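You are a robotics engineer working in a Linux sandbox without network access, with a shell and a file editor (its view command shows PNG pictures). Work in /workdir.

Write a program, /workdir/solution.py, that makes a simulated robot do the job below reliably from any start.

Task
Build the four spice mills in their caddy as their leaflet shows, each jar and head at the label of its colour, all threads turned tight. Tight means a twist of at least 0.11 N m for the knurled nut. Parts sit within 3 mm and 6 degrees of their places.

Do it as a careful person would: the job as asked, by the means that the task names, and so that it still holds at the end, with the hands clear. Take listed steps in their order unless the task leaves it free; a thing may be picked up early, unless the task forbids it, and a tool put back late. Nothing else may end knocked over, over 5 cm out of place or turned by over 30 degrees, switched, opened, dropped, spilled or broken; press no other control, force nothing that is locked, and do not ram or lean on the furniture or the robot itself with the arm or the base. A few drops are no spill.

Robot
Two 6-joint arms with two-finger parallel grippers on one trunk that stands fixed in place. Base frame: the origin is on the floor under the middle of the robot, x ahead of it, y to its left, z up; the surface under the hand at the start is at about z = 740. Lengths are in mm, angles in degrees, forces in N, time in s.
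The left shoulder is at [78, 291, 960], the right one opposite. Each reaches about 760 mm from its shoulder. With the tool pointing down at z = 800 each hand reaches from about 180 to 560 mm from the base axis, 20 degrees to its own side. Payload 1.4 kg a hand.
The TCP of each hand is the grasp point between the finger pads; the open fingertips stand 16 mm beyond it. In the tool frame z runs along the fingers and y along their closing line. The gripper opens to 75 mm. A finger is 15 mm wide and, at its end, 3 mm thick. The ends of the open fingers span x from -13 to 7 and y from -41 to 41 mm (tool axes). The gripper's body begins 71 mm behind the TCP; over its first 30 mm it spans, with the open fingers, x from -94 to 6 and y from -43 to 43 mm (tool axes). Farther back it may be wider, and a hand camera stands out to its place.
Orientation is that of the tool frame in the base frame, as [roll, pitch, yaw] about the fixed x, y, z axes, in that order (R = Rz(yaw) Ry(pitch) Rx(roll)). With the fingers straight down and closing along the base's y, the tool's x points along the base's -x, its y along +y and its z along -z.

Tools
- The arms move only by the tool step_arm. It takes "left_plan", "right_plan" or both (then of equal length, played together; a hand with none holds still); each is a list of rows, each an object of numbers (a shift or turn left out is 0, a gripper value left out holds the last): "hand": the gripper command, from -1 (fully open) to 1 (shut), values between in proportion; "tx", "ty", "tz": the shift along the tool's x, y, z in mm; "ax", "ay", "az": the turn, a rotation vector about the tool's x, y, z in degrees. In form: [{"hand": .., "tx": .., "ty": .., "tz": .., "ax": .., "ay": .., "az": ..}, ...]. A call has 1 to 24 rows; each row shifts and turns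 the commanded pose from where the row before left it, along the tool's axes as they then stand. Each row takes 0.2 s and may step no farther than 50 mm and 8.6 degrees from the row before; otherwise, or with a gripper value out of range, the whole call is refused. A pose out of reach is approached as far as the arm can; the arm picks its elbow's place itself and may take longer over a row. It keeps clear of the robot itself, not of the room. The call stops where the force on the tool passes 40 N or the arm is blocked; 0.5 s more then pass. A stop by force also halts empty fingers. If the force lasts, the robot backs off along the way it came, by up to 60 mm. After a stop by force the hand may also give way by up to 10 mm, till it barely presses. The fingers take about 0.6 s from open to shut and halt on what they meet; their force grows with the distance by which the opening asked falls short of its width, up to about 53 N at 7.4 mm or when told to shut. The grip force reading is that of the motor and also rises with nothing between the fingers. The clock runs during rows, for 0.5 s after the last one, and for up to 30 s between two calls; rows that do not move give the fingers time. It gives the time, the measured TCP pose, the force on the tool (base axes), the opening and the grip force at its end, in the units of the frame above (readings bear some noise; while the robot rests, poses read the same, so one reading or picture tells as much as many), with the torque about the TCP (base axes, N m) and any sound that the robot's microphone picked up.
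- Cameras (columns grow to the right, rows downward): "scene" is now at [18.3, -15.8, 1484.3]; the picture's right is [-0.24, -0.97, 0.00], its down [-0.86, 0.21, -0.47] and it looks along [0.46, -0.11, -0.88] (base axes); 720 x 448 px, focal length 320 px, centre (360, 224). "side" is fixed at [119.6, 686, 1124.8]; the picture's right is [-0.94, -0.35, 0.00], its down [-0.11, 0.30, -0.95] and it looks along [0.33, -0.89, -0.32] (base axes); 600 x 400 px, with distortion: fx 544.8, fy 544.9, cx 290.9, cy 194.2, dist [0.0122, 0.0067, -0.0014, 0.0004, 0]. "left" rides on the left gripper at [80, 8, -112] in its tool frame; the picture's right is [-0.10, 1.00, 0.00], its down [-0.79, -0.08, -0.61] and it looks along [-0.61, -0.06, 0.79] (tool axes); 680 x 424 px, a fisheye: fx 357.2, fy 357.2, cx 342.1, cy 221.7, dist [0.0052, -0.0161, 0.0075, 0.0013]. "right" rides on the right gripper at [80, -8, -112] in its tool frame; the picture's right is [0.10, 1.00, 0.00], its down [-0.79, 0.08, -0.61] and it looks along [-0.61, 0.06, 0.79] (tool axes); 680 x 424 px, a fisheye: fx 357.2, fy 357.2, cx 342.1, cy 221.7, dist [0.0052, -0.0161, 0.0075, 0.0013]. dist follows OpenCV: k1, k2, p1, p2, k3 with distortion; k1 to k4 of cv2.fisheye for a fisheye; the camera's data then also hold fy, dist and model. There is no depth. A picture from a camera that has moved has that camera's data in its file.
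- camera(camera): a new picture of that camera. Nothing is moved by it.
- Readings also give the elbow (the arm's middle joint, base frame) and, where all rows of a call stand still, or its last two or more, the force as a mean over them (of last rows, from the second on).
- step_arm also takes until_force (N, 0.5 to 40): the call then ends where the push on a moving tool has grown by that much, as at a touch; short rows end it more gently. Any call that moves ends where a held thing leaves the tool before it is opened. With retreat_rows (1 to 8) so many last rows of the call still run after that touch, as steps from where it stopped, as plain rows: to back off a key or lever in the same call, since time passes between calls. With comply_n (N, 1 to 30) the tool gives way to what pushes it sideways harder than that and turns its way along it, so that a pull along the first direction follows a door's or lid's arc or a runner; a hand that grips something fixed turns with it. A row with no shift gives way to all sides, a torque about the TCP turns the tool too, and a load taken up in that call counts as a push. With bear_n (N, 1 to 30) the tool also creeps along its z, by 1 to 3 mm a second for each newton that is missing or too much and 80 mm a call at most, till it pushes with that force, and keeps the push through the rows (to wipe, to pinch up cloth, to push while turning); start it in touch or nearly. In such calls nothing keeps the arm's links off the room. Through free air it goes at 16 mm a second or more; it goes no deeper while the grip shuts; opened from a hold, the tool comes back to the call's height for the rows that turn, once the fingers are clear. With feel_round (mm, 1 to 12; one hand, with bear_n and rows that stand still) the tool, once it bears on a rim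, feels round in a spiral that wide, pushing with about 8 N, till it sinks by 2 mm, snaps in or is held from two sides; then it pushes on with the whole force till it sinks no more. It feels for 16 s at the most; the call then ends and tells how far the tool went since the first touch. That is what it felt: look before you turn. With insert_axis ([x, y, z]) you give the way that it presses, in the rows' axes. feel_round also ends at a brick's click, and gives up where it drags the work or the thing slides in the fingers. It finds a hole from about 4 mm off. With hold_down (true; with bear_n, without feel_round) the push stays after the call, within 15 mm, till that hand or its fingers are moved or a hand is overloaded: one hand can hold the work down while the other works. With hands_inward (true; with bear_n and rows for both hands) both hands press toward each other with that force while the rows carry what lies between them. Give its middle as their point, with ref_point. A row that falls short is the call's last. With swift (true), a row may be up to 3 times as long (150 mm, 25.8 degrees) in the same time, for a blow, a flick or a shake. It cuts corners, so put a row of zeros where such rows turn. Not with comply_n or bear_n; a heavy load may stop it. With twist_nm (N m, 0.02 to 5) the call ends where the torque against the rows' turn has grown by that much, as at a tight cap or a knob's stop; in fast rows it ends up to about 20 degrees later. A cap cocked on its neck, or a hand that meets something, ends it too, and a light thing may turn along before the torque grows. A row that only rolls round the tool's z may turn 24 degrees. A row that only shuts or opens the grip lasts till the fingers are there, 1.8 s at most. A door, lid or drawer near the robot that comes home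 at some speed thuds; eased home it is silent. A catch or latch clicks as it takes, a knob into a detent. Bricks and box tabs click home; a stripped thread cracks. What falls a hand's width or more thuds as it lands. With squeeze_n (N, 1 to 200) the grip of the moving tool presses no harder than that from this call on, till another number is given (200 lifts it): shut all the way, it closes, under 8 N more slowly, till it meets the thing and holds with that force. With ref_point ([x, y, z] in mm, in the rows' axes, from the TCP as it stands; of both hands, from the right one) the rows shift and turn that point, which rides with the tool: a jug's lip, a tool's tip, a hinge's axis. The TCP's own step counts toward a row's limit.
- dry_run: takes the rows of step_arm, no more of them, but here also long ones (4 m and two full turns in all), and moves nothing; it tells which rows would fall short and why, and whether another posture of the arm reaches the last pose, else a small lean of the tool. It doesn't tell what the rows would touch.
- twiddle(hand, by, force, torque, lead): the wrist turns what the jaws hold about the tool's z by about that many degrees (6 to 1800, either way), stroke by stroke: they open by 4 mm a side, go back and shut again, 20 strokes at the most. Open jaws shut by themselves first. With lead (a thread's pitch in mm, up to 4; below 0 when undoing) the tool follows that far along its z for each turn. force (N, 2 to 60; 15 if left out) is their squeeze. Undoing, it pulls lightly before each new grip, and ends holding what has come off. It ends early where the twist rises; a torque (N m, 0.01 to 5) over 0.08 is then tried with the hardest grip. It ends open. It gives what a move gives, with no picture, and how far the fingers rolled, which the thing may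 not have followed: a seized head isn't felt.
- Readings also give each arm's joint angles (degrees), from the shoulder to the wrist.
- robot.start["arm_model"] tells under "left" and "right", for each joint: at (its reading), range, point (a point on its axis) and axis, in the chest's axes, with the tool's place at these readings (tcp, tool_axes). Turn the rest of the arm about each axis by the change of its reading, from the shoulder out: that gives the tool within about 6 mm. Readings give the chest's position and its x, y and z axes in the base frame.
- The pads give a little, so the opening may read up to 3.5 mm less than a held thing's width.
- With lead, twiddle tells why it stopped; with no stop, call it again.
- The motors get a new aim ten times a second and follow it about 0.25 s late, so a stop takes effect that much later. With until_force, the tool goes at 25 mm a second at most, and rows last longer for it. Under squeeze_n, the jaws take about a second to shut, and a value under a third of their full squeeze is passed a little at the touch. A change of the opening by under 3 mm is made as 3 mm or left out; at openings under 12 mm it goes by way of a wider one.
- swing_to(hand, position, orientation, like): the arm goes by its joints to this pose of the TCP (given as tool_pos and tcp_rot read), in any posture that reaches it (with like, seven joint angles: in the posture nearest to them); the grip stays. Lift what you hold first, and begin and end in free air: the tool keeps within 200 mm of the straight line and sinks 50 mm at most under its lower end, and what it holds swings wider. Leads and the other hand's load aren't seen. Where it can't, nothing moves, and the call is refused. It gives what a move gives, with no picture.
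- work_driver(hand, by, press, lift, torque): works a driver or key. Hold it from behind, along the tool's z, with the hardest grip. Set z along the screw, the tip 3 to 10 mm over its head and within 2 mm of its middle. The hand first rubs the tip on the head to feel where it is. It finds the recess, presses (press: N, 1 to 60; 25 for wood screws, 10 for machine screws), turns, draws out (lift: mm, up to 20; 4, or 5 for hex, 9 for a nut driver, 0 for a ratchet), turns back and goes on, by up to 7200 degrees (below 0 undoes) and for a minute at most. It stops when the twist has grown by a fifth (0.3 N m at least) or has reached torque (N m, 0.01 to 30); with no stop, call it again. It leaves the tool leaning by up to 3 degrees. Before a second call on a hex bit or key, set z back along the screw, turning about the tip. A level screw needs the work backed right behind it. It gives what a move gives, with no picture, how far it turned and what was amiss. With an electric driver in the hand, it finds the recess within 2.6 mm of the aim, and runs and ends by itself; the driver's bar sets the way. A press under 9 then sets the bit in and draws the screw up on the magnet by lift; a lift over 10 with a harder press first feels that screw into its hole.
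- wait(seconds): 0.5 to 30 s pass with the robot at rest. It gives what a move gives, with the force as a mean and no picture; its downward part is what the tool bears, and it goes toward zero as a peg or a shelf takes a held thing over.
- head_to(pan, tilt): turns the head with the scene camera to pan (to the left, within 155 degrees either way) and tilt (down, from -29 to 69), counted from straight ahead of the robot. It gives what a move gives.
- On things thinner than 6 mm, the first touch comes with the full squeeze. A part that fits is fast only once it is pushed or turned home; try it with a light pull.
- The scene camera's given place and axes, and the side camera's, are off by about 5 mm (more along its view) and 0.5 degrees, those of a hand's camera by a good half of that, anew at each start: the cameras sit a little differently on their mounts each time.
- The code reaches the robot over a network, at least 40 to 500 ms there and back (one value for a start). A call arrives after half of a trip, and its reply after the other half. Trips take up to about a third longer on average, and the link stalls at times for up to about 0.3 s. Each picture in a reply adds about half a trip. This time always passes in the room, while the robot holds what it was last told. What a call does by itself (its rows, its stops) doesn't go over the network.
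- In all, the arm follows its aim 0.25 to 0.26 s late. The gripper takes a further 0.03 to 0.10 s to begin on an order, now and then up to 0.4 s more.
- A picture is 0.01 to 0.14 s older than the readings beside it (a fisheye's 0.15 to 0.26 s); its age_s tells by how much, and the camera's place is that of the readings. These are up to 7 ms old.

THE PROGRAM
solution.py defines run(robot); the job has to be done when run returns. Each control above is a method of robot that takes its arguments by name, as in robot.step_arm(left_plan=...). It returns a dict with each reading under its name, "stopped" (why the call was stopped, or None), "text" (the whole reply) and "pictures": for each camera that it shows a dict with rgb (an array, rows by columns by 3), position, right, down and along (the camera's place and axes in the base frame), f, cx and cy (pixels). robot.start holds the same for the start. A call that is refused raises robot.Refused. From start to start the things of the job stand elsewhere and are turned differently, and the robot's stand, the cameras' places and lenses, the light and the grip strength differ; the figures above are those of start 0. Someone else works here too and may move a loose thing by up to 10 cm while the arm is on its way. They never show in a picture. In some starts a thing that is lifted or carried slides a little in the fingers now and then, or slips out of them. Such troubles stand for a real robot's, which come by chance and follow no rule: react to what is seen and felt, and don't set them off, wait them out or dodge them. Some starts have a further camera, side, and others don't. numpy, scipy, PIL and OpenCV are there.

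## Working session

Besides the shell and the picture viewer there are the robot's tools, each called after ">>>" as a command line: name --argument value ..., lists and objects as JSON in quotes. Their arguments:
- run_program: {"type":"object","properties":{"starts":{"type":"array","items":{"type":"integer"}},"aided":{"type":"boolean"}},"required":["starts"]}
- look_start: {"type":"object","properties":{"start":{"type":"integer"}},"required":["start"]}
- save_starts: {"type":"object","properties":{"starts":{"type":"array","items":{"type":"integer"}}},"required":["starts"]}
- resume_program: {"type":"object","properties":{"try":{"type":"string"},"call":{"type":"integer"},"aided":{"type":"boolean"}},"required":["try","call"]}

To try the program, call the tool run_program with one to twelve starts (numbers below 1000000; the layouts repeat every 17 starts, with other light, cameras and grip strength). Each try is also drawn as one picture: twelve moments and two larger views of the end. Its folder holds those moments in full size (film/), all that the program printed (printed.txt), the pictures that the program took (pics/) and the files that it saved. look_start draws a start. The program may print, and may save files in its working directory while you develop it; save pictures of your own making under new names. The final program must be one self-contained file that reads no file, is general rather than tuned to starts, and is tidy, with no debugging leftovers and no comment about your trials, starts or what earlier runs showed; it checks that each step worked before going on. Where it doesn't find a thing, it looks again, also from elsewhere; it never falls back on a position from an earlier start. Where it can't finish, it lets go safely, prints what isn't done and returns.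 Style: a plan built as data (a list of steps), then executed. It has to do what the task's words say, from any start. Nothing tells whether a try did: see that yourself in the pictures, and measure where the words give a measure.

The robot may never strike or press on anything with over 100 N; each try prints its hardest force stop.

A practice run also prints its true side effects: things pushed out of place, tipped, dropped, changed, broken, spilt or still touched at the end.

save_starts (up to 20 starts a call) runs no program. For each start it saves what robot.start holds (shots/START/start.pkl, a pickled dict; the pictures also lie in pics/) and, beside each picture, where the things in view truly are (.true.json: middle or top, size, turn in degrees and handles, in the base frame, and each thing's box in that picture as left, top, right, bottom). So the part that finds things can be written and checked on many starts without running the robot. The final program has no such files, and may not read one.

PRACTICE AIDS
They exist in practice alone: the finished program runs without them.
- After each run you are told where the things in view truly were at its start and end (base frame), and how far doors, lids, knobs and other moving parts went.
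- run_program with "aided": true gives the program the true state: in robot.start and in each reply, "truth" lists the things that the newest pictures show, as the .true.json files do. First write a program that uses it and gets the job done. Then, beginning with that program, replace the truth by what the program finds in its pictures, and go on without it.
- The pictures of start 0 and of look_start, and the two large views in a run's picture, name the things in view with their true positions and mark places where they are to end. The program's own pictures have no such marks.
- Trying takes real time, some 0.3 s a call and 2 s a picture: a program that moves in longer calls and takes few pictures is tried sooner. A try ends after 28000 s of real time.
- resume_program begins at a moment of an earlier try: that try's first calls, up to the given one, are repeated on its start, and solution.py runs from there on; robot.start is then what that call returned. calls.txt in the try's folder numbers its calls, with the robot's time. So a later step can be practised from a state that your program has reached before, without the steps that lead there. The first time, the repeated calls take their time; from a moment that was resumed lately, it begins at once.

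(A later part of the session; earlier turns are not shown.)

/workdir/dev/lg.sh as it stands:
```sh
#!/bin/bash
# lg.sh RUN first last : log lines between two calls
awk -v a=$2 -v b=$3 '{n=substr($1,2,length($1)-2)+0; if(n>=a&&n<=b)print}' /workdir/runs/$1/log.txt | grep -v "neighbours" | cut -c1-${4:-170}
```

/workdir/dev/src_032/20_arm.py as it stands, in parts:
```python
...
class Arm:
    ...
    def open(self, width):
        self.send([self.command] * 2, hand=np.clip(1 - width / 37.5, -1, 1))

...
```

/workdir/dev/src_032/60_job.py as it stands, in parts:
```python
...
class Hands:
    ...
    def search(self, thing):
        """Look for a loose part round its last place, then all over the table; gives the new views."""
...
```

>>> run_program --starts '[34,35,37,42,47,48,53,55,56,57,58,60]'

```text
start 34: the program ran to its end; ended at 2565 s after 1133 calls; force stops 0; side effects: none; picture: runs/032_start34/film.png
truly, at the start (base frame, mm): sea salt mill jar middle [302.0, 121.0, 800.0], turned 19.0 degrees; grinding ring middle [317.0, -74.0, 748.0], turned 53.0 degrees; grinding cone middle [381.0, 158.0, 753.0], turned 89.0 degrees; blue mill head middle [507.0, -449.0, 755.0], turned 173.0 degrees; pink salt mill jar middle [440.0, 61.0, 800.0], turned 29.0 degrees; grinding ring middle [293.0, -205.0, 748.0], turned 17.0 degrees; grinding cone middle [387.0, -94.0, 753.0], turned -2.0 degrees; red mill head middle [327.0, -434.0, 755.0], turned -162.0 degrees; pepper mill jar middle [486.0, 155.0, 800.0], turned 94.0 degrees; grinding ring middle [366.0, -200.0, 748.0], turned -107.0 degrees; grinding cone middle [383.0, -154.0, 753.0], turned -85.0 degrees; black mill head middle [300.0, -509.0, 755.0], turned -161.0 degrees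; dill seed mill jar middle [315.0, 30.0, 800.0], turned -5.0 degrees; grinding ring middle [351.0, -328.0, 748.0], turned 72.0 degrees; grinding cone middle [345.0, -263.0, 753.0], turned -92.0 degrees; green mill head middle [433.0, -404.0, 755.0], turned -177.0 degrees
truly, at the end (base frame, mm): sea salt mill jar middle [475.0, -60.0, 812.0], turned -2.0 degrees; grinding ring middle [475.0, -216.0, 845.0], turned 21.0 degrees; grinding cone middle [475.0, -60.0, 850.0], turned 67.0 degrees; blue mill head middle [475.0, -59.0, 850.0], turned -138.0 degrees; pink salt mill jar middle [475.0, -138.0, 812.0], turned -2.0 degrees; grinding ring middle [475.0, -294.0, 845.0], turned -27.0 degrees; grinding cone middle [474.0, -138.0, 850.0], turned -3.0 degrees; red mill head middle [475.0, -138.0, 850.0], turned -113.0 degrees; pepper mill jar middle [475.0, -216.0, 812.0], turned -2.0 degrees; grinding ring middle [475.0, -138.0, 845.0], turned -105.0 degrees; grinding cone middle [475.0, -294.0, 850.0], turned -103.0 degrees; black mill head middle [474.0, -216.0, 850.0], turned -55.0 degrees; dill seed mill jar middle [475.0, -294.0, 812.0], turned -92.0 degrees; grinding ring middle [475.0, -60.0, 845.0], turned 104.0 degrees; grinding cone middle [474.0, -216.0, 850.0], turned -89.0 degrees; green mill head middle [475.0, -294.0, 850.0], turned -165.0 degrees
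done

start 35: the program ran to its end; ended at 2216 s after 1136 calls; force stops 0; side effects: none; picture: runs/032_start35/film.png
truly, at the start (base frame, mm): sea salt mill jar middle [361.0, 144.0, 800.0], turned 45.0 degrees; grinding ring middle [380.0, -309.0, 748.0], turned 94.0 degrees; grinding cone middle [295.0, -306.0, 753.0], turned -55.0 degrees; blue mill head middle [507.0, -446.0, 755.0], turned -69.0 degrees; pink salt mill jar middle [348.0, -35.0, 800.0], turned -69.0 degrees; grinding ring middle [518.0, 128.0, 748.0], turned -19.0 degrees; grinding cone middle [280.0, 99.0, 753.0], turned 15.0 degrees; red mill head middle [339.0, -367.0, 755.0], turned -84.0 degrees; pepper mill jar middle [590.0, 111.0, 800.0], turned -30.0 degrees; grinding ring middle [373.0, -256.0, 748.0], turned 7.0 degrees; grinding cone middle [469.0, 35.0, 753.0], turned -21.0 degrees; black mill head middle [354.0, -459.0, 755.0], turned 63.0 degrees; dill seed mill jar middle [338.0, 41.0, 800.0], turned -99.0 degrees; grinding ring middle [329.0, -144.0, 748.0], turned -120.0 degrees; grinding cone middle [274.0, -157.0, 753.0], turned -64.0 degrees; green mill head middle [434.0, -430.0, 755.0], turned -77.0 degrees
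truly, at the end (base frame, mm): sea salt mill jar middle [475.0, -60.0, 812.0], turned -2.0 degrees; grinding ring middle [475.0, -216.0, 845.0], turned 78.0 degrees; grinding cone middle [475.0, -138.0, 850.0], turned -15.0 degrees; blue mill head middle [475.0, -60.0, 850.0], turned -39.0 degrees; pink salt mill jar middle [475.0, -138.0, 812.0], turned -92.0 degrees; grinding ring middle [475.0, -59.0, 845.0], turned -36.0 degrees; grinding cone middle [476.0, -294.0, 850.0], turned -37.0 degrees; red mill head middle [475.0, -138.0, 850.0], turned -51.0 degrees; pepper mill jar middle [475.0, -216.0, 812.0], turned -91.0 degrees; grinding ring middle [475.0, -138.0, 845.0], turned -14.0 degrees; grinding cone middle [475.0, -60.0, 850.0], turned -27.0 degrees; black mill head middle [475.0, -216.0, 850.0], turned 113.0 degrees; dill seed mill jar middle [475.0, -294.0, 812.0], turned 178.0 degrees; grinding ring middle [476.0, -294.0, 845.0], turned -156.0 degrees; grinding cone middle [475.0, -216.0, 850.0], turned -109.0 degrees; green mill head middle [475.0, -294.0, 850.0], turned -56.0 degrees
done

start 37: the program ran to its end; ended at 3293 s after 1536 calls; force stops 0; side effects: none; picture: runs/032_start37/film.png
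truly, at the start (base frame, mm): sea salt mill jar middle [422.0, 143.0, 800.0], turned 80.0 degrees; grinding ring middle [620.0, 40.0, 748.0], turned -88.0 degrees; grinding cone middle [408.0, -339.0, 753.0], turned 151.0 degrees; blue mill head middle [715.0, -457.0, 755.0], turned -18.0 degrees; pink salt mill jar middle [537.0, 77.0, 800.0], turned 5.0 degrees; grinding ring middle [687.0, 133.0, 748.0], turned 143.0 degrees; grinding cone middle [372.0, 54.0, 753.0], turned 146.0 degrees; red mill head middle [432.0, -410.0, 755.0], turned 168.0 degrees; pepper mill jar middle [579.0, 164.0, 800.0], turned -89.0 degrees; grinding ring middle [413.0, -262.0, 748.0], turned 3.0 degrees; grinding cone middle [453.0, -345.0, 753.0], turned -119.0 degrees; black mill head middle [393.0, -509.0, 755.0], turned 12.0 degrees; dill seed mill jar middle [434.0, 60.0, 800.0], turned -81.0 degrees; grinding ring middle [626.0, -413.0, 748.0], turned -48.0 degrees; grinding cone middle [415.0, -21.0, 753.0], turned 178.0 degrees; green mill head middle [521.0, -400.0, 755.0], turned -157.0 degrees
truly, at the end (base frame, mm): sea salt mill jar middle [575.0, -60.0, 812.0], turned -2.0 degrees; grinding ring middle [574.0, -216.0, 845.0], turned -109.0 degrees; grinding cone middle [575.0, -294.0, 850.0], turned 164.0 degrees; blue mill head middle [574.0, -60.0, 850.0], turned 61.0 degrees; pink salt mill jar middle [575.0, -138.0, 812.0], turned -2.0 degrees; grinding ring middle [575.0, -60.0, 845.0], turned 120.0 degrees; grinding cone middle [575.0, -216.0, 850.0], turned 109.0 degrees; red mill head middle [575.0, -138.0, 850.0], turned -92.0 degrees; pepper mill jar middle [575.0, -216.0, 812.0], turned 178.0 degrees; grinding ring middle [575.0, -294.0, 845.0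], turned -59.0 degrees; grinding cone middle [575.0, -137.0, 850.0], turned -92.0 degrees; black mill head middle [575.0, -216.0, 850.0], turned 126.0 degrees; dill seed mill jar middle [575.0, -294.0, 812.0], turned -92.0 degrees; grinding ring middle [575.0, -138.0, 845.0], turned -27.0 degrees; grinding cone middle [575.0, -59.0, 850.0], turned 160.0 degrees; green mill head middle [574.0, -294.0, 850.0], turned -137.0 degrees
mount: the ring is not where it was
mount: the blue head does not go in
done

start 42: the program ran to its end; ended at 2277 s after 1145 calls; force stops 0; side effects: none; picture: runs/032_start42/film.png
truly, at the start (base frame, mm): sea salt mill jar middle [302.0, 111.0, 800.0], turned -84.0 degrees; grinding ring middle [321.0, 217.0, 748.0], turned 81.0 degrees; grinding cone middle [431.0, 180.0, 753.0], turned -174.0 degrees; blue mill head middle [480.0, -359.0, 755.0], turned 22.0 degrees; pink salt mill jar middle [446.0, 123.0, 800.0], turned -99.0 degrees; grinding ring middle [248.0, 211.0, 748.0], turned 30.0 degrees; grinding cone middle [327.0, -343.0, 753.0], turned -36.0 degrees; red mill head middle [285.0, -292.0, 755.0], turned -90.0 degrees; pepper mill jar middle [503.0, 203.0, 800.0], turned -77.0 degrees; grinding ring middle [249.0, -150.0, 748.0], turned 178.0 degrees; grinding cone middle [488.0, 38.0, 753.0], turned 105.0 degrees; black mill head middle [256.0, -358.0, 755.0], turned 100.0 degrees; dill seed mill jar middle [294.0, 38.0, 800.0], turned -2.0 degrees; grinding ring middle [321.0, -172.0, 748.0], turned -85.0 degrees; grinding cone middle [293.0, -31.0, 753.0], turned 115.0 degrees; green mill head middle [348.0, -282.0, 755.0], turned 10.0 degrees
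truly, at the end (base frame, mm): sea salt mill jar middle [425.0, 40.0, 812.0], turned -92.0 degrees; grinding cone middle [425.0, 41.0, 850.0], turned 159.0 degrees; blue mill head middle [425.0, 41.0, 850.0], turned 71.0 degrees; pink salt mill jar middle [425.0, -38.0, 812.0], turned -92.0 degrees; grinding ring middle [425.0, -194.0, 845.0], turned -57.0 degrees; grinding cone middle [425.0, -194.0, 850.0], turned -15.0 degrees; red mill head middle [425.0, -38.0, 850.0], turned -102.0 degrees; pepper mill jar middle [425.0, -116.0, 812.0], turned -92.0 degrees; grinding ring middle [425.0, -38.0, 845.0], turned -161.0 degrees; grinding cone middle [424.0, -116.0, 850.0], turned 14.0 degrees; black mill head middle [425.0, -116.0, 850.0], turned -174.0 degrees; dill seed mill jar middle [425.0, -194.0, 812.0], turned -92.0 degrees; grinding ring middle [425.0, -116.0, 845.0], turned -102.0 degrees; grinding cone middle [425.0, -38.0, 850.0], turned 98.0 degrees; green mill head middle [425.0, -194.0, 850.0], turned 21.0 degrees; knurled nut middle [425.0, 40.0, 872.0], turned -144.0 degrees
mount: the ring is not where it was
done

start 47: the program ran to its end; ended at 2703 s after 1184 calls; force stops 0; side effects: none; picture: runs/032_start47/film.png
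truly, at the start (base frame, mm): sea salt mill jar middle [327.0, 194.0, 800.0], turned -111.0 degrees; grinding ring middle [632.0, 241.0, 748.0], turned -9.0 degrees; grinding cone middle [540.0, -82.0, 753.0], turned 27.0 degrees; blue mill head middle [564.0, -415.0, 755.0], turned -89.0 degrees; pink salt mill jar middle [445.0, 77.0, 800.0], turned -57.0 degrees; grinding ring middle [294.0, 62.0, 748.0], turned 54.0 degrees; grinding cone middle [453.0, 199.0, 753.0], turned -161.0 degrees; red mill head middle [317.0, -276.0, 755.0], turned -171.0 degrees; pepper mill jar middle [484.0, 147.0, 800.0], turned -1.0 degrees; grinding ring middle [338.0, -181.0, 748.0], turned -62.0 degrees; grinding cone middle [352.0, 11.0, 753.0], turned -97.0 degrees; black mill head middle [323.0, -357.0, 755.0], turned -65.0 degrees; dill seed mill jar middle [365.0, 102.0, 800.0], turned -80.0 degrees; grinding ring middle [442.0, -412.0, 748.0], turned 104.0 degrees; grinding cone middle [355.0, -95.0, 753.0], turned -143.0 degrees; green mill head middle [413.0, -344.0, 755.0], turned 58.0 degrees
truly, at the end (base frame, mm): sea salt mill jar middle [475.0, -10.0, 812.0], turned -92.0 degrees; grinding ring middle [475.0, -10.0, 845.0], turned -40.0 degrees; grinding cone middle [475.0, -166.0, 850.0], turned 50.0 degrees; blue mill head middle [475.0, -10.0, 850.0], turned -30.0 degrees; pink salt mill jar middle [475.0, -88.0, 812.0], turned -92.0 degrees; grinding ring middle [475.0, -88.0, 845.0], turned 25.0 degrees; grinding cone middle [475.0, -10.0, 850.0], turned -166.0 degrees; red mill head middle [475.0, -88.0, 850.0], turned -116.0 degrees; pepper mill jar middle [475.0, -166.0, 812.0], turned -92.0 degrees; grinding ring middle [475.0, -166.0, 845.0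], turned -72.0 degrees; grinding cone middle [475.0, -88.0, 850.0], turned -113.0 degrees; black mill head middle [475.0, -166.0, 850.0], turned -65.0 degrees; dill seed mill jar middle [475.0, -244.0, 812.0], turned -92.0 degrees; grinding ring middle [475.0, -244.0, 845.0], turned 123.0 degrees; grinding cone middle [474.0, -244.0, 850.0], turned -175.0 degrees; green mill head middle [475.0, -244.0, 850.0], turned 70.0 degrees
done

start 48: the program ran to its end; ended at 2691 s after 1281 calls; force stops 0; side effects: none; picture: runs/032_start48/film.png
truly, at the start (base frame, mm): sea salt mill jar middle [320.0, 226.0, 800.0], turned -96.0 degrees; grinding ring middle [505.0, 207.0, 748.0], turned 92.0 degrees; grinding cone middle [280.0, 126.0, 753.0], turned -161.0 degrees; blue mill head middle [516.0, -405.0, 755.0], turned -70.0 degrees; pink salt mill jar middle [440.0, 166.0, 800.0], turned -14.0 degrees; grinding ring middle [295.0, 19.0, 748.0], turned 4.0 degrees; grinding cone middle [433.0, 228.0, 753.0], turned 175.0 degrees; red mill head middle [348.0, -222.0, 755.0], turned 12.0 degrees; pepper mill jar middle [632.0, 222.0, 800.0], turned -57.0 degrees; grinding ring middle [319.0, -38.0, 748.0], turned -80.0 degrees; grinding cone middle [523.0, -312.0, 753.0], turned 99.0 degrees; black mill head middle [363.0, -393.0, 755.0], turned 2.0 degrees; dill seed mill jar middle [351.0, 151.0, 800.0], turned -79.0 degrees; grinding ring middle [340.0, -138.0, 748.0], turned -99.0 degrees; grinding cone middle [541.0, -243.0, 753.0], turned -30.0 degrees; green mill head middle [435.0, -289.0, 755.0], turned -75.0 degrees
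truly, at the end (base frame, mm): sea salt mill jar middle [475.0, 40.0, 812.0], turned -92.0 degrees; grinding ring middle [475.0, 40.0, 845.0], turned 77.0 degrees; blue mill head middle [474.0, 40.0, 850.0], turned 52.0 degrees; pink salt mill jar middle [475.0, -38.0, 812.0], turned -2.0 degrees; grinding ring middle [475.0, -38.0, 845.0], turned -23.0 degrees; grinding cone middle [475.0, 40.0, 850.0], turned 152.0 degrees; red mill head middle [475.0, -38.0, 850.0], turned 28.0 degrees; pepper mill jar middle [475.0, -116.0, 812.0], turned -92.0 degrees; grinding ring middle [475.0, -116.0, 845.0], turned -104.0 degrees; grinding cone middle [475.0, -38.0, 850.0], turned 120.0 degrees; black mill head middle [475.0, -116.0, 850.0], turned 78.0 degrees; dill seed mill jar middle [475.0, -194.0, 812.0], turned -92.0 degrees; grinding ring middle [475.0, -194.0, 845.0], turned -110.0 degrees; grinding cone middle [475.0, -116.0, 850.0], turned -2.0 degrees; green mill head middle [476.0, -194.0, 850.0], turned -67.0 degrees; knurled nut middle [475.0, -194.0, 872.0], turned -46.0 degrees
mount: the black jar does not go in
done

start 53: the program ran to its end; ended at 2639 s after 1275 calls; force stops 0; side effects: none; picture: runs/032_start53/film.png
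truly, at the start (base frame, mm): sea salt mill jar middle [369.0, 230.0, 800.0], turned -165.0 degrees; grinding ring middle [497.0, 142.0, 748.0], turned -157.0 degrees; grinding cone middle [538.0, 33.0, 753.0], turned -177.0 degrees; blue mill head middle [450.0, -376.0, 755.0], turned 143.0 degrees; pink salt mill jar middle [412.0, 151.0, 800.0], turned 157.0 degrees; grinding ring middle [320.0, -44.0, 748.0], turned 82.0 degrees; grinding cone middle [314.0, 9.0, 753.0], turned -162.0 degrees; red mill head middle [345.0, -250.0, 755.0], turned -139.0 degrees; pepper mill jar middle [551.0, 221.0, 800.0], turned 40.0 degrees; grinding ring middle [278.0, 204.0, 748.0], turned 2.0 degrees; grinding cone middle [374.0, 73.0, 753.0], turned -110.0 degrees; black mill head middle [333.0, -391.0, 755.0], turned 69.0 degrees; dill seed mill jar middle [303.0, 73.0, 800.0], turned -88.0 degrees; grinding ring middle [385.0, -177.0, 748.0], turned -67.0 degrees; grinding cone middle [317.0, -176.0, 753.0], turned -4.0 degrees; green mill head middle [470.0, -295.0, 755.0], turned -81.0 degrees
truly, at the end (base frame, mm): sea salt mill jar middle [475.0, 40.0, 812.0], turned 178.0 degrees; grinding ring middle [474.0, 40.0, 845.0], turned 164.0 degrees; grinding cone middle [475.0, -39.0, 850.0], turned 145.0 degrees; blue mill head middle [475.0, 40.0, 850.0], turned -164.0 degrees; pink salt mill jar middle [475.0, -38.0, 812.0], turned 88.0 degrees; grinding ring middle [475.0, -194.0, 845.0], turned 46.0 degrees; grinding cone middle [475.0, -116.0, 850.0], turned 164.0 degrees; red mill head middle [475.0, -39.0, 850.0], turned -111.0 degrees; pepper mill jar middle [475.0, -116.0, 812.0], turned -2.0 degrees; grinding ring middle [475.0, -116.0, 845.0],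 turned -33.0 degrees; grinding cone middle [475.0, 40.0, 850.0], turned -104.0 degrees; black mill head middle [475.0, -116.0, 850.0], turned 68.0 degrees; dill seed mill jar middle [475.0, -194.0, 812.0], turned 178.0 degrees; grinding ring middle [475.0, -38.0, 845.0], turned -37.0 degrees; grinding cone middle [475.0, -194.0, 850.0], turned -24.0 degrees; green mill head middle [475.0, -194.0, 850.0], turned -70.0 degrees
mount: the black jar sticks on its way in
mount: the left arm was stopped: stopped in row 7 (left hand): the held thing left the tool; the commanded pose is now the measured one
mount: the black head is not where it was
done

start 55: the program ran to its end; ended at 2348 s after 1137 calls; force stops 0; side effects: none; picture: runs/032_start55/film.png
truly, at the start (base frame, mm): sea salt mill jar middle [316.0, 284.0, 800.0], turned -82.0 degrees; grinding ring middle [385.0, 291.0, 748.0], turned -137.0 degrees; grinding cone middle [248.0, 294.0, 753.0], turned -148.0 degrees; blue mill head middle [478.0, -317.0, 755.0], turned 157.0 degrees; pink salt mill jar middle [436.0, 175.0, 800.0], turned -95.0 degrees; grinding ring middle [268.0, -96.0, 748.0], turned -115.0 degrees; grinding cone middle [236.0, 245.0, 753.0], turned 98.0 degrees; red mill head middle [307.0, -225.0, 755.0], turned -88.0 degrees; pepper mill jar middle [519.0, 289.0, 800.0], turned -60.0 degrees; grinding ring middle [288.0, -14.0, 748.0], turned 128.0 degrees; grinding cone middle [317.0, 93.0, 753.0], turned -103.0 degrees; black mill head middle [285.0, -323.0, 755.0], turned 49.0 degrees; dill seed mill jar middle [297.0, 195.0, 800.0], turned -72.0 degrees; grinding ring middle [338.0, -105.0, 748.0], turned -84.0 degrees; grinding cone middle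 [335.0, -158.0, 753.0], turned 166.0 degrees; green mill head middle [390.0, -293.0, 755.0], turned -109.0 degrees
truly, at the end (base frame, mm): sea salt mill jar middle [425.0, 90.0, 812.0], turned -92.0 degrees; grinding ring middle [425.0, 90.0, 845.0], turned -171.0 degrees; grinding cone middle [425.0, 90.0, 850.0], turned -112.0 degrees; blue mill head middle [425.0, 90.0, 850.0], turned -161.0 degrees; pink salt mill jar middle [425.0, 12.0, 812.0], turned -92.0 degrees; grinding ring middle [425.0, 12.0, 845.0], turned -99.0 degrees; grinding cone middle [425.0, 12.0, 850.0], turned 134.0 degrees; red mill head middle [425.0, 11.0, 850.0], turned -74.0 degrees; pepper mill jar middle [425.0, -66.0, 812.0], turned -2.0 degrees; grinding ring middle [425.0, -66.0, 845.0], turned 102.0 degrees; grinding cone middle [425.0, -66.0, 850.0], turned -127.0 degrees; black mill head middle [425.0, -66.0, 850.0], turned 114.0 degrees; dill seed mill jar middle [425.0, -144.0, 812.0], turned 178.0 degrees; grinding ring middle [425.0, -144.0, 845.0], turned -109.0 degrees; grinding cone middle [425.0, -144.0, 850.0], turned 129.0 degrees; green mill head middle [425.0, -144.0, 850.0], turned -88.0 degrees
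done

start 56: the program ran to its end; ended at 2717 s after 1156 calls; force stops 0; side effects: none; picture: runs/032_start56/film.png
truly, at the start (base frame, mm): sea salt mill jar middle [338.0, 116.0, 800.0], turned -8.0 degrees; grinding ring middle [542.0, -146.0, 748.0], turned 88.0 degrees; grinding cone middle [404.0, 175.0, 753.0], turned -75.0 degrees; blue mill head middle [518.0, -461.0, 755.0], turned -143.0 degrees; pink salt mill jar middle [416.0, 61.0, 800.0], turned -125.0 degrees; grinding ring middle [323.0, -277.0, 748.0], turned 119.0 degrees; grinding cone middle [508.0, 136.0, 753.0], turned 52.0 degrees; red mill head middle [339.0, -346.0, 755.0], turned 79.0 degrees; pepper mill jar middle [604.0, 136.0, 800.0], turned 154.0 degrees; grinding ring middle [524.0, 53.0, 748.0], turned -142.0 degrees; grinding cone middle [376.0, -180.0, 753.0], turned -19.0 degrees; black mill head middle [281.0, -476.0, 755.0], turned -32.0 degrees; dill seed mill jar middle [313.0, 33.0, 800.0], turned -94.0 degrees; grinding ring middle [590.0, -470.0, 748.0], turned 131.0 degrees; grinding cone middle [282.0, 128.0, 753.0], turned 100.0 degrees; green mill head middle [408.0, -415.0, 755.0], turned -88.0 degrees
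truly, at the end (base frame, mm): sea salt mill jar middle [475.0, -60.0, 812.0], turned -2.0 degrees; grinding ring middle [475.0, -215.0, 845.0], turned 99.0 degrees; grinding cone middle [475.0, -294.0, 850.0], turned -134.0 degrees; blue mill head middle [475.0, -60.0, 850.0], turned -94.0 degrees; pink salt mill jar middle [475.0, -138.0, 812.0], turned 178.0 degrees; grinding ring middle [475.0, -138.0, 845.0], turned 102.0 degrees; grinding cone middle [475.0, -60.0, 850.0], turned 24.0 degrees; red mill head middle [475.0, -138.0, 850.0], turned -174.0 degrees; pepper mill jar middle [475.0, -216.0, 812.0], turned 88.0 degrees; grinding ring middle [475.0, -60.0, 845.0], turned -148.0 degrees; grinding cone middle [475.0, -138.0, 850.0], turned -25.0 degrees; black mill head middle [475.0, -216.0, 850.0], turned 60.0 degrees; dill seed mill jar middle [475.0, -294.0, 812.0], turned 178.0 degrees; grinding ring middle [474.0, -294.0, 845.0], turned 146.0 degrees; grinding cone middle [475.0, -215.0, 850.0], turned 47.0 degrees; green mill head middle [475.0, -294.0, 850.0], turned -67.0 degrees
mount: the right arm was stopped: stopped in row 6 (right hand): the held thing left the tool; the commanded pose is now the measured one
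done

start 57: the program ran to its end; ended at 2265 s after 1144 calls; force stops 0; side effects: none; picture: runs/032_start57/film.png
truly, at the start (base frame, mm): sea salt mill jar middle [311.0, 209.0, 800.0], turned 124.0 degrees; grinding ring middle [456.0, 251.0, 748.0], turned -163.0 degrees; grinding cone middle [542.0, 172.0, 753.0], turned -147.0 degrees; blue mill head middle [525.0, -304.0, 755.0], turned -18.0 degrees; pink salt mill jar middle [408.0, 130.0, 800.0], turned -127.0 degrees; grinding ring middle [475.0, 154.0, 748.0], turned -168.0 degrees; grinding cone middle [430.0, 196.0, 753.0], turned 84.0 degrees; red mill head middle [308.0, -178.0, 755.0], turned 156.0 degrees; pepper mill jar middle [544.0, 258.0, 800.0], turned -154.0 degrees; grinding ring middle [351.0, -99.0, 748.0], turned -115.0 degrees; grinding cone middle [386.0, 4.0, 753.0], turned -25.0 degrees; black mill head middle [331.0, -333.0, 755.0], turned 43.0 degrees; dill seed mill jar middle [317.0, 110.0, 800.0], turned 171.0 degrees; grinding ring middle [296.0, -13.0, 748.0], turned -160.0 degrees; grinding cone middle [271.0, -247.0, 753.0], turned 43.0 degrees; green mill head middle [431.0, -286.0, 755.0], turned -75.0 degrees
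truly, at the end (base frame, mm): sea salt mill jar middle [475.0, 40.0, 812.0], turned 178.0 degrees; grinding cone middle [475.0, -38.0, 850.0], turned -172.0 degrees; blue mill head middle [474.0, 40.0, 850.0], turned 23.0 degrees; pink salt mill jar middle [475.0, -38.0, 812.0], turned 178.0 degrees; grinding ring middle [474.0, 40.0, 845.0], turned -171.0 degrees; red mill head middle [475.0, -38.0, 850.0], turned 153.0 degrees; pepper mill jar middle [475.0, -116.0, 812.0], turned 178.0 degrees; grinding ring middle [475.0, -116.0, 845.0], turned -136.0 degrees; grinding cone middle [475.0, -194.0, 850.0], turned -45.0 degrees; black mill head middle [475.0, -116.0, 850.0], turned 70.0 degrees; dill seed mill jar middle [475.0, -194.0, 812.0], turned 88.0 degrees; grinding ring middle [474.0, -194.0, 845.0], turned 162.0 degrees; grinding cone middle [475.0, -116.0, 850.0], turned 1.0 degrees; green mill head middle [476.0, -194.0, 850.0], turned -68.0 degrees; knurled nut middle [475.0, -38.0, 872.0], turned -168.0 degrees; knurled nut middle [475.0, -116.0, 872.0], turned -100.0 degrees
tighten: the right arm was stopped: stopped in row 2 (right hand): the held thing left the tool; the commanded pose is now the measured one
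done

start 58: the program ran to its end; ended at 2298 s after 1137 calls; force stops 0; side effects: none; picture: runs/032_start58/film.png
truly, at the start (base frame, mm): sea salt mill jar middle [295.0, 196.0, 800.0], turned -137.0 degrees; grinding ring middle [377.0, -160.0, 748.0], turned -5.0 degrees; grinding cone middle [530.0, 168.0, 753.0], turned 139.0 degrees; blue mill head middle [613.0, -415.0, 755.0], turned -100.0 degrees; pink salt mill jar middle [528.0, 102.0, 800.0], turned -168.0 degrees; grinding ring middle [459.0, 102.0, 748.0], turned 60.0 degrees; grinding cone middle [290.0, -176.0, 753.0], turned -180.0 degrees; red mill head middle [276.0, -356.0, 755.0], turned -8.0 degrees; pepper mill jar middle [635.0, 143.0, 800.0], turned -9.0 degrees; grinding ring middle [338.0, -305.0, 748.0], turned -172.0 degrees; grinding cone middle [541.0, -134.0, 753.0], turned 103.0 degrees; black mill head middle [321.0, -437.0, 755.0], turned 112.0 degrees; dill seed mill jar middle [369.0, 104.0, 800.0], turned 120.0 degrees; grinding ring middle [380.0, -253.0, 748.0], turned 93.0 degrees; grinding cone middle [306.0, -236.0, 753.0], turned 22.0 degrees; green mill head middle [436.0, -352.0, 755.0], turned -50.0 degrees
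truly, at the end (base frame, mm): sea salt mill jar middle [475.0, -10.0, 812.0], turned -92.0 degrees; grinding ring middle [475.0, -166.0, 845.0], turned -1.0 degrees; grinding cone middle [474.0, -10.0, 850.0], turned 115.0 degrees; blue mill head middle [475.0, -10.0, 850.0], turned -57.0 degrees; pink salt mill jar middle [475.0, -88.0, 812.0], turned 178.0 degrees; grinding ring middle [475.0, -10.0, 845.0], turned 54.0 degrees; grinding cone middle [475.0, -88.0, 850.0], turned 164.0 degrees; red mill head middle [476.0, -88.0, 850.0], turned 139.0 degrees; pepper mill jar middle [475.0, -166.0, 812.0], turned -2.0 degrees; grinding ring middle [475.0, -88.0, 845.0], turned -151.0 degrees; grinding cone middle [474.0, -244.0, 850.0], turned 110.0 degrees; black mill head middle [475.0, -166.0, 850.0], turned 153.0 degrees; dill seed mill jar middle [475.0, -244.0, 812.0], turned 88.0 degrees; grinding ring middle [474.0, -244.0, 845.0], turned 92.0 degrees; grinding cone middle [475.0, -166.0, 850.0], turned 8.0 degrees; green mill head middle [475.0, -244.0, 850.0], turned -37.0 degrees
tighten: the right arm was stopped: stopped in row 4 (right hand): the held thing left the tool; the commanded pose is now the measured one
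done

start 60: the program ran to its end; ended at 2184 s after 1124 calls; force stops 0; side effects: none; picture: runs/032_start60/film.png
truly, at the start (base frame, mm): sea salt mill jar middle [399.0, 97.0, 800.0], turned -145.0 degrees; grinding ring middle [365.0, -60.0, 748.0], turned -170.0 degrees; grinding cone middle [287.0, -223.0, 753.0], turned 40.0 degrees; blue mill head middle [562.0, -541.0, 755.0], turned -62.0 degrees; pink salt mill jar middle [475.0, -20.0, 800.0], turned -97.0 degrees; grinding ring middle [380.0, -196.0, 748.0], turned 63.0 degrees; grinding cone middle [298.0, -177.0, 753.0], turned -104.0 degrees; red mill head middle [372.0, -340.0, 755.0], turned -45.0 degrees; pepper mill jar middle [539.0, 73.0, 800.0], turned -33.0 degrees; grinding ring middle [367.0, -257.0, 748.0], turned -99.0 degrees; grinding cone middle [618.0, 35.0, 753.0], turned -105.0 degrees; black mill head middle [346.0, -513.0, 755.0], turned -65.0 degrees; dill seed mill jar middle [303.0, 20.0, 800.0], turned -172.0 degrees; grinding ring middle [305.0, -288.0, 748.0], turned 17.0 degrees; grinding cone middle [390.0, -149.0, 753.0], turned 168.0 degrees; green mill head middle [419.0, -455.0, 755.0], turned -88.0 degrees
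truly, at the end (base frame, mm): sea salt mill jar middle [475.0, -110.0, 812.0], turned 178.0 degrees; grinding ring middle [475.0, -344.0, 845.0], turned 144.0 degrees; grinding cone middle [475.0, -345.0, 850.0], turned -12.0 degrees; blue mill head middle [475.0, -110.0, 850.0], turned -7.0 degrees; pink salt mill jar middle [475.0, -188.0, 812.0], turned -92.0 degrees; grinding ring middle [474.0, -188.0, 845.0], turned 56.0 degrees; grinding cone middle [475.0, -266.0, 850.0], turned -129.0 degrees; red mill head middle [475.0, -188.0, 850.0], turned -23.0 degrees; pepper mill jar middle [475.0, -266.0, 812.0], turned -92.0 degrees; grinding ring middle [475.0, -266.0, 845.0], turned -93.0 degrees; grinding cone middle [475.0, -110.0, 850.0], turned -107.0 degrees; black mill head middle [475.0, -266.0, 850.0], turned -25.0 degrees; dill seed mill jar middle [475.0, -344.0, 812.0], turned 88.0 degrees; grinding ring middle [475.0, -110.0, 845.0], turned 25.0 degrees; grinding cone middle [475.0, -188.0, 850.0], turned 158.0 degrees; green mill head middle [475.0, -344.0, 850.0], turned -73.0 degrees
done
```

```bash
cd /workdir; cat dev/tw.py; cd dev; python tw.py 032; grep -H TROUBLE ../runs/032_*/log.txt | cut -c13-200; grep -H -E "STOP|ANCHOR|TIGHT WAY" ../runs/032_*/log.txt | cut -c13-160
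```

```text
import re,glob,sys,numpy as np
R=sys.argv[1]
lo=[];ends=[]
for f in sorted(glob.glob(f'/workdir/runs/{R}_start*/log.txt')):
    seqs=[]
    for l in open(f):
        if 'TIGHTEN' in l: seqs.append([])
        m=re.search(r'stroke (\S+) (\d+) twists (\[.*?\])',l)
        if m: seqs[-1].append((float(m.group(1)),int(m.group(2)),eval(m.group(3))))
    out=[]
    for s in seqs:
        if not s: continue
        for h,q,t in s:
            if h>0.9: lo+=t
        out.append(f"{len(s)}:{s[-1][0]:+.1f}{s[-1][2][-2:]}")
    print(f.split('/')[-2],' '.join(out))
lo=np.array(lo); print(len(lo),np.percentile(lo,[1,50,90,99,100]))
032_start34 10:-0.4[0.22, 0.21] 12:+0.5[0.23, 0.26] 11:-0.0[0.14, 0.3] 11:-0.2[0.13, 0.26]
032_start35 10:+0.1[0.22, 0.36] 11:+0.0[0.22] 13:-0.6[0.3, 0.42] 10:+0.1[0.22, 0.28]
032_start37 21:+0.1[0.19, 0.31] 20:-0.2[0.28, 0.47] 21:-0.4[0.41] 27:-0.2[0.31]
032_start42 10:+0.1[0.21, 0.27] 10:+0.2[0.25, 0.26] 10:-0.3[0.28, 0.4] 11:-0.0[0.19, 0.33]
032_start47 10:-0.5[0.29, 0.4] 11:+0.3[0.19, 0.38] 10:-0.0[0.27, 0.26] 15:+0.0[0.24, 0.29]
032_start48 11:+0.2[0.14, 0.25] 13:+0.1[0.07, 0.25] 16:-0.2[0.11, 0.21] 20:+0.1[0.26, 0.3]
032_start53 11:-0.1[0.26] 10:+0.3[0.27, 0.27] 13:+0.3[0.36, 0.26] 15:-0.2[0.27, 0.32]
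032_start55 10:-0.1[0.15, 0.24] 11:-0.2[0.27] 11:-0.4[0.28, 0.21] 11:+0.2[0.26, 0.21]
032_start56 10:-0.0[0.17, 0.29] 10:+0.3[0.27, 0.35] 11:-0.1[0.15, 0.39] 11:-0.6[0.39]
032_start57 10:+0.8[0.21, 0.3] 1:+4.3[0.04] 14:+0.1[0.34, 0.25] 11:-0.3[0.14, 0.26] 14:+0.3[0.27, 0.25]
032_start58 10:-0.6[0.26, 0.3] 11:-0.1[0.16, 0.29] 10:-0.1[0.31, 0.27] 14:+0.4[0.07, 0.05] 1:-0.0[0.18, 0.25]
032_start60 11:-0.1[0.15, 0.25] 11:-0.5[0.36] 11:-0.1[0.22] 10:+0.1[0.27, 0.18]
764 [0.     0.05   0.08   0.0937 0.11  ]
start37/log.txt:[290] TROUBLE the ring is not where it was
start37/log.txt:[642] TROUBLE the blue head does not go in
start42/log.txt:[322] TROUBLE the ring is not where it was
start48/log.txt:[249] TROUBLE the black jar does not go in
start53/log.txt:[238] TROUBLE the black jar sticks on its way in
start53/log.txt:[325] TROUBLE the left arm was stopped: stopped in row 7 (left hand): the held thing left the tool; the commanded pose is now the measured one
start53/log.txt:[577] TROUBLE the black head is not where it was
start56/log.txt:[179] TROUBLE the right arm was stopped: stopped in row 6 (right hand): the held thing left the tool; the commanded pose is now the measured one
start57/log.txt:[702] TROUBLE the right arm was stopped: stopped in row 2 (right hand): the held thing left the tool; the commanded pose is now the measured one
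start58/log.txt:[1118] TROUBLE the right arm was stopped: stopped in row 4 (right hand): the held thing left the tool; the commanded pose is now the measured one
start34/log.txt:[146] TIGHT WAY -3.8 least 18.7 at 45 of 49
start34/log.txt:[157] TIGHT WAY -6.1 least 17.9 at 57 of 62
start34/log.txt:[175] TIGHT WAY -3.9 least 19.5 at 3 of 47
start35/log.txt:[102] TIGHT WAY -0.1 least 12.5 at 62 of 64
start35/log.txt:[112] TIGHT WAY -10.0 least 14.0 at 4 of 55
start35/log.txt:[161] TIGHT WAY -0.4 least 21.3 at 66 of 67
start35/log.txt:[172] TIGHT WAY -6.0 least 18.0 at 48 of 52
start35/log.txt:[191] TIGHT WAY -0.7 least 19.7 at 2 of 53
start35/log.txt:[231] TIGHT WAY -1.0 least 23.0 at 49 of 54
start35/log.txt:[246] TIGHT WAY -1.1 least 17.6 at 2 of 56
start37/log.txt:[176] TIGHT WAY -0.2 least 20.1 at 58 of 59
start37/log.txt:[249] TIGHT WAY -0.3 least 23.7 at 49 of 54
start37/log.txt:[1106] STOP time: 2367.9
start37/log.txt:[1277] STOP time: 2748.2
start42/log.txt:[178] TIGHT WAY -3.0 least 19.0 at 3 of 49
start42/log.txt:[212] TIGHT WAY -2.6 least 19.2 at 2 of 44
start42/log.txt:[224] TIGHT WAY -10.8 least 13.2 at 41 of 47
start42/log.txt:[242] TIGHT WAY -2.8 least 15.6 at 2 of 58
start42/log.txt:[324] TIGHT WAY -1.1 least 14.6 at 1 of 43
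start47/log.txt:[136] TIGHT WAY -0.7 least 13.5 at 47 of 50
start47/log.txt:[149] TIGHT WAY -4.1 least 17.4 at 4 of 62
start47/log.txt:[166] TIGHT WAY -3.1 least 19.3 at 51 of 55
start47/log.txt:[224] TIGHT WAY -0.7 least 21.9 at 60 of 61
start47/log.txt:[260] TIGHT WAY -2.9 least 21.1 at 45 of 49
start47/log.txt:[279] TIGHT WAY -2.6 least 16.6 at 2 of 55
start48/log.txt:[117] TIGHT WAY -1.1 least 21.7 at 2 of 63
start48/log.txt:[157] TIGHT WAY -6.5 least 17.5 at 42 of 47
start48/log.txt:[175] TIGHT WAY -2.1 least 20.9 at 2 of 98
start48/log.txt:[189] TIGHT WAY -1.3 least 22.7 at 93 of 96
start48/log.txt:[250] TIGHT WAY -6.1 least 17.9 at 5 of 72
start48/log.txt:[278] TIGHT WAY -4.7 least 19.3 at 44 of 49
start48/log.txt:[294] TIGHT WAY -3.3 least 15.8 at 2 of 46
start48/log.txt:[508] STOP time: 1048.1
start48/log.txt:[554] STOP time: 1135.6
start48/log.txt:[759] STOP time: 1566.7
start48/log.txt:[1108] STOP time: 2313.0
start53/log.txt:[167] TIGHT WAY -1.3 least 22.7 at 3 of 70
start53/log.txt:[210] TIGHT WAY -0.1 least 19.7 at 2 of 50
start53/log.txt:[222] TIGHT WAY -9.1 least 14.9 at 67 of 73
start53/log.txt:[267] TIGHT WAY -5.2 least 18.8 at 39 of 44
start53/log.txt:[290] TIGHT WAY -3.4 least 15.0 at 2 of 46
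start53/log.txt:[324] STOP time: 699.8
start55/log.txt:[118] TIGHT WAY -0.6 least 20.7 at 2 of 35
start55/log.txt:[131] TIGHT WAY -8.3 least 15.7 at 46 of 50
start55/log.txt:[148] TIGHT WAY -2.7 least 18.0 at 2 of 67
start55/log.txt:[183] TIGHT WAY -2.1 least 18.1 at 29 of 32
start55/log.txt:[194] TIGHT WAY -10.1 least 13.9 at 87 of 93
start55/log.txt:[211] TIGHT WAY -4.5 least 14.7 at 2 of 54
start55/log.txt:[504] TIGHT WAY -0.7 least 22.9 at 75 of 78
start55/log.txt:[649] TIGHT WAY -3.2 least 19.7 at 50 of 51
start56/log.txt:[109] TIGHT WAY -0.8 least 17.9 at 74 of 77
start56/log.txt:[136] TIGHT WAY -0.1 least 19.6 at 0 of 56
start56/log.txt:[166] TIGHT WAY -1.2 least 21.2 at 48 of 52
start56/log.txt:[178] STOP time: 475.7
start56/log.txt:[191] TIGHT WAY -3.4 least 19.1 at 103 of 107
start56/log.txt:[203] TIGHT WAY -6.9 least 17.1 at 55 of 60
start56/log.txt:[221] TIGHT WAY -1.2 least 19.7 at 3 of 61
start56/log.txt:[1004] TIGHT WAY -4.4 least 18.0 at 126 of 129
start57/log.txt:[148] TIGHT WAY -1.4 least 19.8 at 3 of 49
start57/log.txt:[190] TIGHT WAY -9.2 least 14.8 at 45 of 51
start57/log.txt:[701] STOP time: 1336.4
start58/log.txt:[100] TIGHT WAY -1.8 least 12.5 at 50 of 53
start58/log.txt:[168] TIGHT WAY -7.6 least 16.4 at 42 of 48
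start58/log.txt:[187] TIGHT WAY -3.6 least 20.1 at 2 of 47
start58/log.txt:[198] TIGHT WAY -2.7 least 21.3 at 48 of 51
start58/log.txt:[397] TIGHT WAY -1.1 least 21.9 at 46 of 48
start58/log.txt:[407] TIGHT WAY -9.1 least 13.5 at 2 of 32
start58/log.txt:[464] TIGHT WAY -4.1 least 19.6 at 42 of 48
start58/log.txt:[1117] STOP time: 2260.6
start60/log.txt:[118] TIGHT WAY -1.3 least 19.6 at 60 of 63
start60/log.txt:[145] TIGHT WAY -2.3 least 20.0 at 66 of 70
start60/log.txt:[155] TIGHT WAY -1.5 least 22.5 at 6 of 49
start60/log.txt:[206] TIGHT WAY -0.2 least 19.9 at 2 of 52
start60/log.txt:[948] TIGHT WAY -4.7 least 12.8 at 66 of 70
start60/log.txt:[962] TIGHT WAY -3.9 least 20.1 at 5 of 102
```

View /workdir/runs/032_start57/film.png

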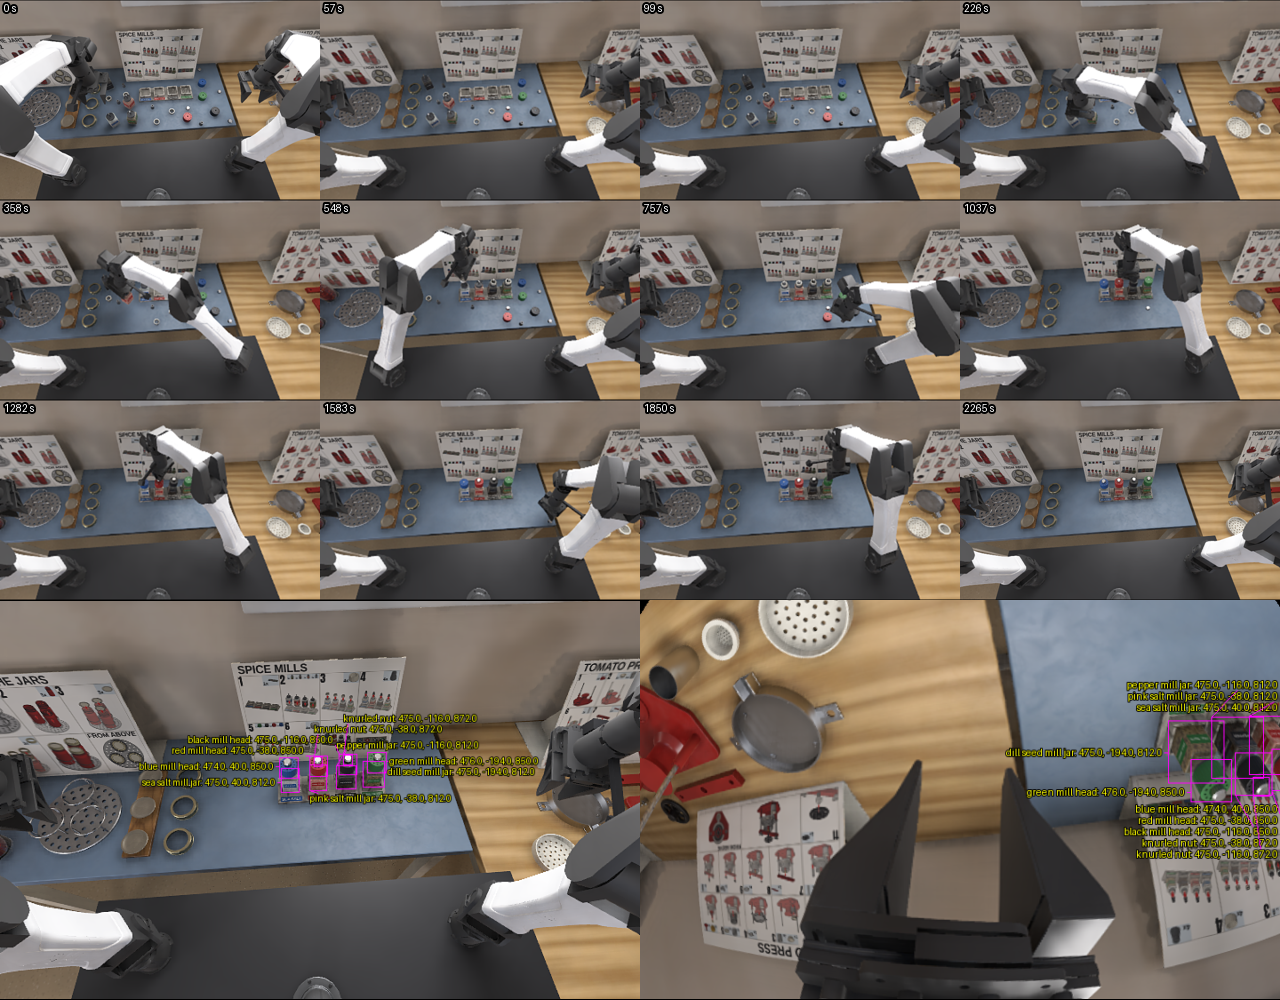

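```bash
cd /workdir/dev && cat > tw2.py <<'EOF'
import re,glob,sys,numpy as np
rows=[]
for R in sys.argv[1:]:
  for f in sorted(glob.glob(f'/workdir/runs/{R}_start*/log.txt')):
    seqs=[]
    for l in open(f):
        if 'STEP' in l and 'tighten' in l: seqs.append([])
        if 'TIGHTEN' in l: lean=int(re.search(r'lean (\S+)',l).group(1))
        m=re.search(r'stroke (\S+) (\d+) twists (\[.*?\])',l)
        if m: seqs[-1].append((float(m.group(1)),int(m.group(2)),eval(m.group(3)),lean))
    for s in seqs:
        if not s: continue
        run=np.median([x for h,q,t,_ in s if h>1.5 for x in t] or [0.05]); allt=[x for h,q,t,_ in s for x in t]
        rows.append((round(max(allt)-run,2),f.split('/')[-2][4:],s[-1][3],round(run,2),[t for h,q,t,_ in s[-2:]]))
rows.sort()
for r in rows[:14]: print(*r)
print(len(rows),np.percentile([r[0] for r in rows],[0,10,50,90,100]))
EOF
python tw2.py 032; ./lg.sh 032_start57 690 712 220
```

```text
0.18 start34 10 0.04 [[0.05, 0.06, 0.06, 0.1, 0.04, 0.02], [0.08, 0.05, -0.02, 0.05, 0.22, 0.21]]
0.2 start42 5 0.06 [[0.05, 0.04, 0.04, 0.04, 0.05, 0.01], [0.02, 0.06, 0.06, 0.06, 0.25, 0.26]]
0.2 start58 15 0.06 [[0.06, 0.1, 0.07, 0.05], [0.27, 0.18, 0.25]]
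0.21 start48 10 0.04 [[0.06, 0.07, 0.03, 0.11, 0.12], [0.2, 0.07, 0.25]]
0.21 start48 20 0.04 [[0.07, 0.1, 0.03, 0.07], [0.15, 0.19, 0.25, 0.11, 0.21]]
0.21 start53 10 0.06 [[0.03, 0.02, 0.06, 0.06, 0.03, 0.06], [0.06, 0.04, 0.07, 0.04, 0.27, 0.27]]
0.21 start55 5 0.06 [[0.05, 0.03, 0.1, 0.06, 0.19, 0.25], [0.27]]
0.21 start55 15 0.05 [[0.08, 0.09, 0.09, 0.03, 0.06, 0.05], [0.08, 0.1, 0.17, 0.26, 0.21]]
0.21 start60 10 0.07 [[0.04, 0.04, 0.07, 0.08, 0.21, 0.28], [0.22]]
0.22 start34 15 0.04 [[0.05, 0.04, 0.05, 0.06, 0.03], [0.05, 0.07, 0.23, 0.26]]
0.22 start42 10 0.06 [[0.08, 0.05, 0.04, 0.05, 0.07, 0.07], [0.06, 0.04, 0.05, 0.09, 0.28, 0.21, 0.27]]
0.22 start48 10 0.03 [[0.08, 0.03, 0.1, 0.05, 0.1, 0.2], [0.14, 0.25]]
0.22 start57 10 0.04 [[0.02, 0.09, -0.01, 0.03, 0.19, 0.26], [0.18, 0.18, 0.14, 0.19, 0.26, 0.14, 0.26]]
0.23 start35 10 0.06 [[0.02, 0.08, 0.05, 0.05, 0.03, 0.04], [0.06, 0.06, 0.04, 0.0, 0.22, 0.28]]
48 [0.18  0.21  0.245 0.343 0.42 ]
[693] stroke 4.26 35 twists [0.04] held [-0.12 -0.    1.3 ] [ 0.09 -0.81 -1.62] F[ 1.6  1.  -0.4] Mz0.04 w20.8 g32.7  F[-4.6 -5.1 -0.4] Mz0.04 w20.8 g32.8 
[697] spot red head [-1.11 -0.87 -1.04] 0.0 1.72
[697] seating nut [ 0.1   0.02 -0.25] height 4.0 slant 0.1 score 1.0
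[701] STOP time: 1336.4
[702] TROUBLE the right arm was stopped: stopped in row 2 (right hand): the held thing left the tool; the commanded pose is now the measured one
[704] TIGHTEN right lean 15 68 arc 128 1.8
[706] spot red head [1.35 1.41 0.73] 0.0 1.42
[706] seating nut [ 0.05 -0.02  0.18] height 4.19 slant 0.1 score 0.97
[709] spot red head [ 0.32 -0.04  0.44] 0.0 1.58
[709] seating nut [ 0.05 -0.01  0.19] height 4.38 slant 0.1 score 1.25
[711] stroke 4.38 35 twists [0.05] held [ 0.7  -0.    2.15] [-0.4  -1.29 -1.17] F[2.8 1.  0. ] Mz-0.02 w20.6 g31.2  F[-3.6 -3.2  0.2] Mz0.05 w20.6 g31.0 
```

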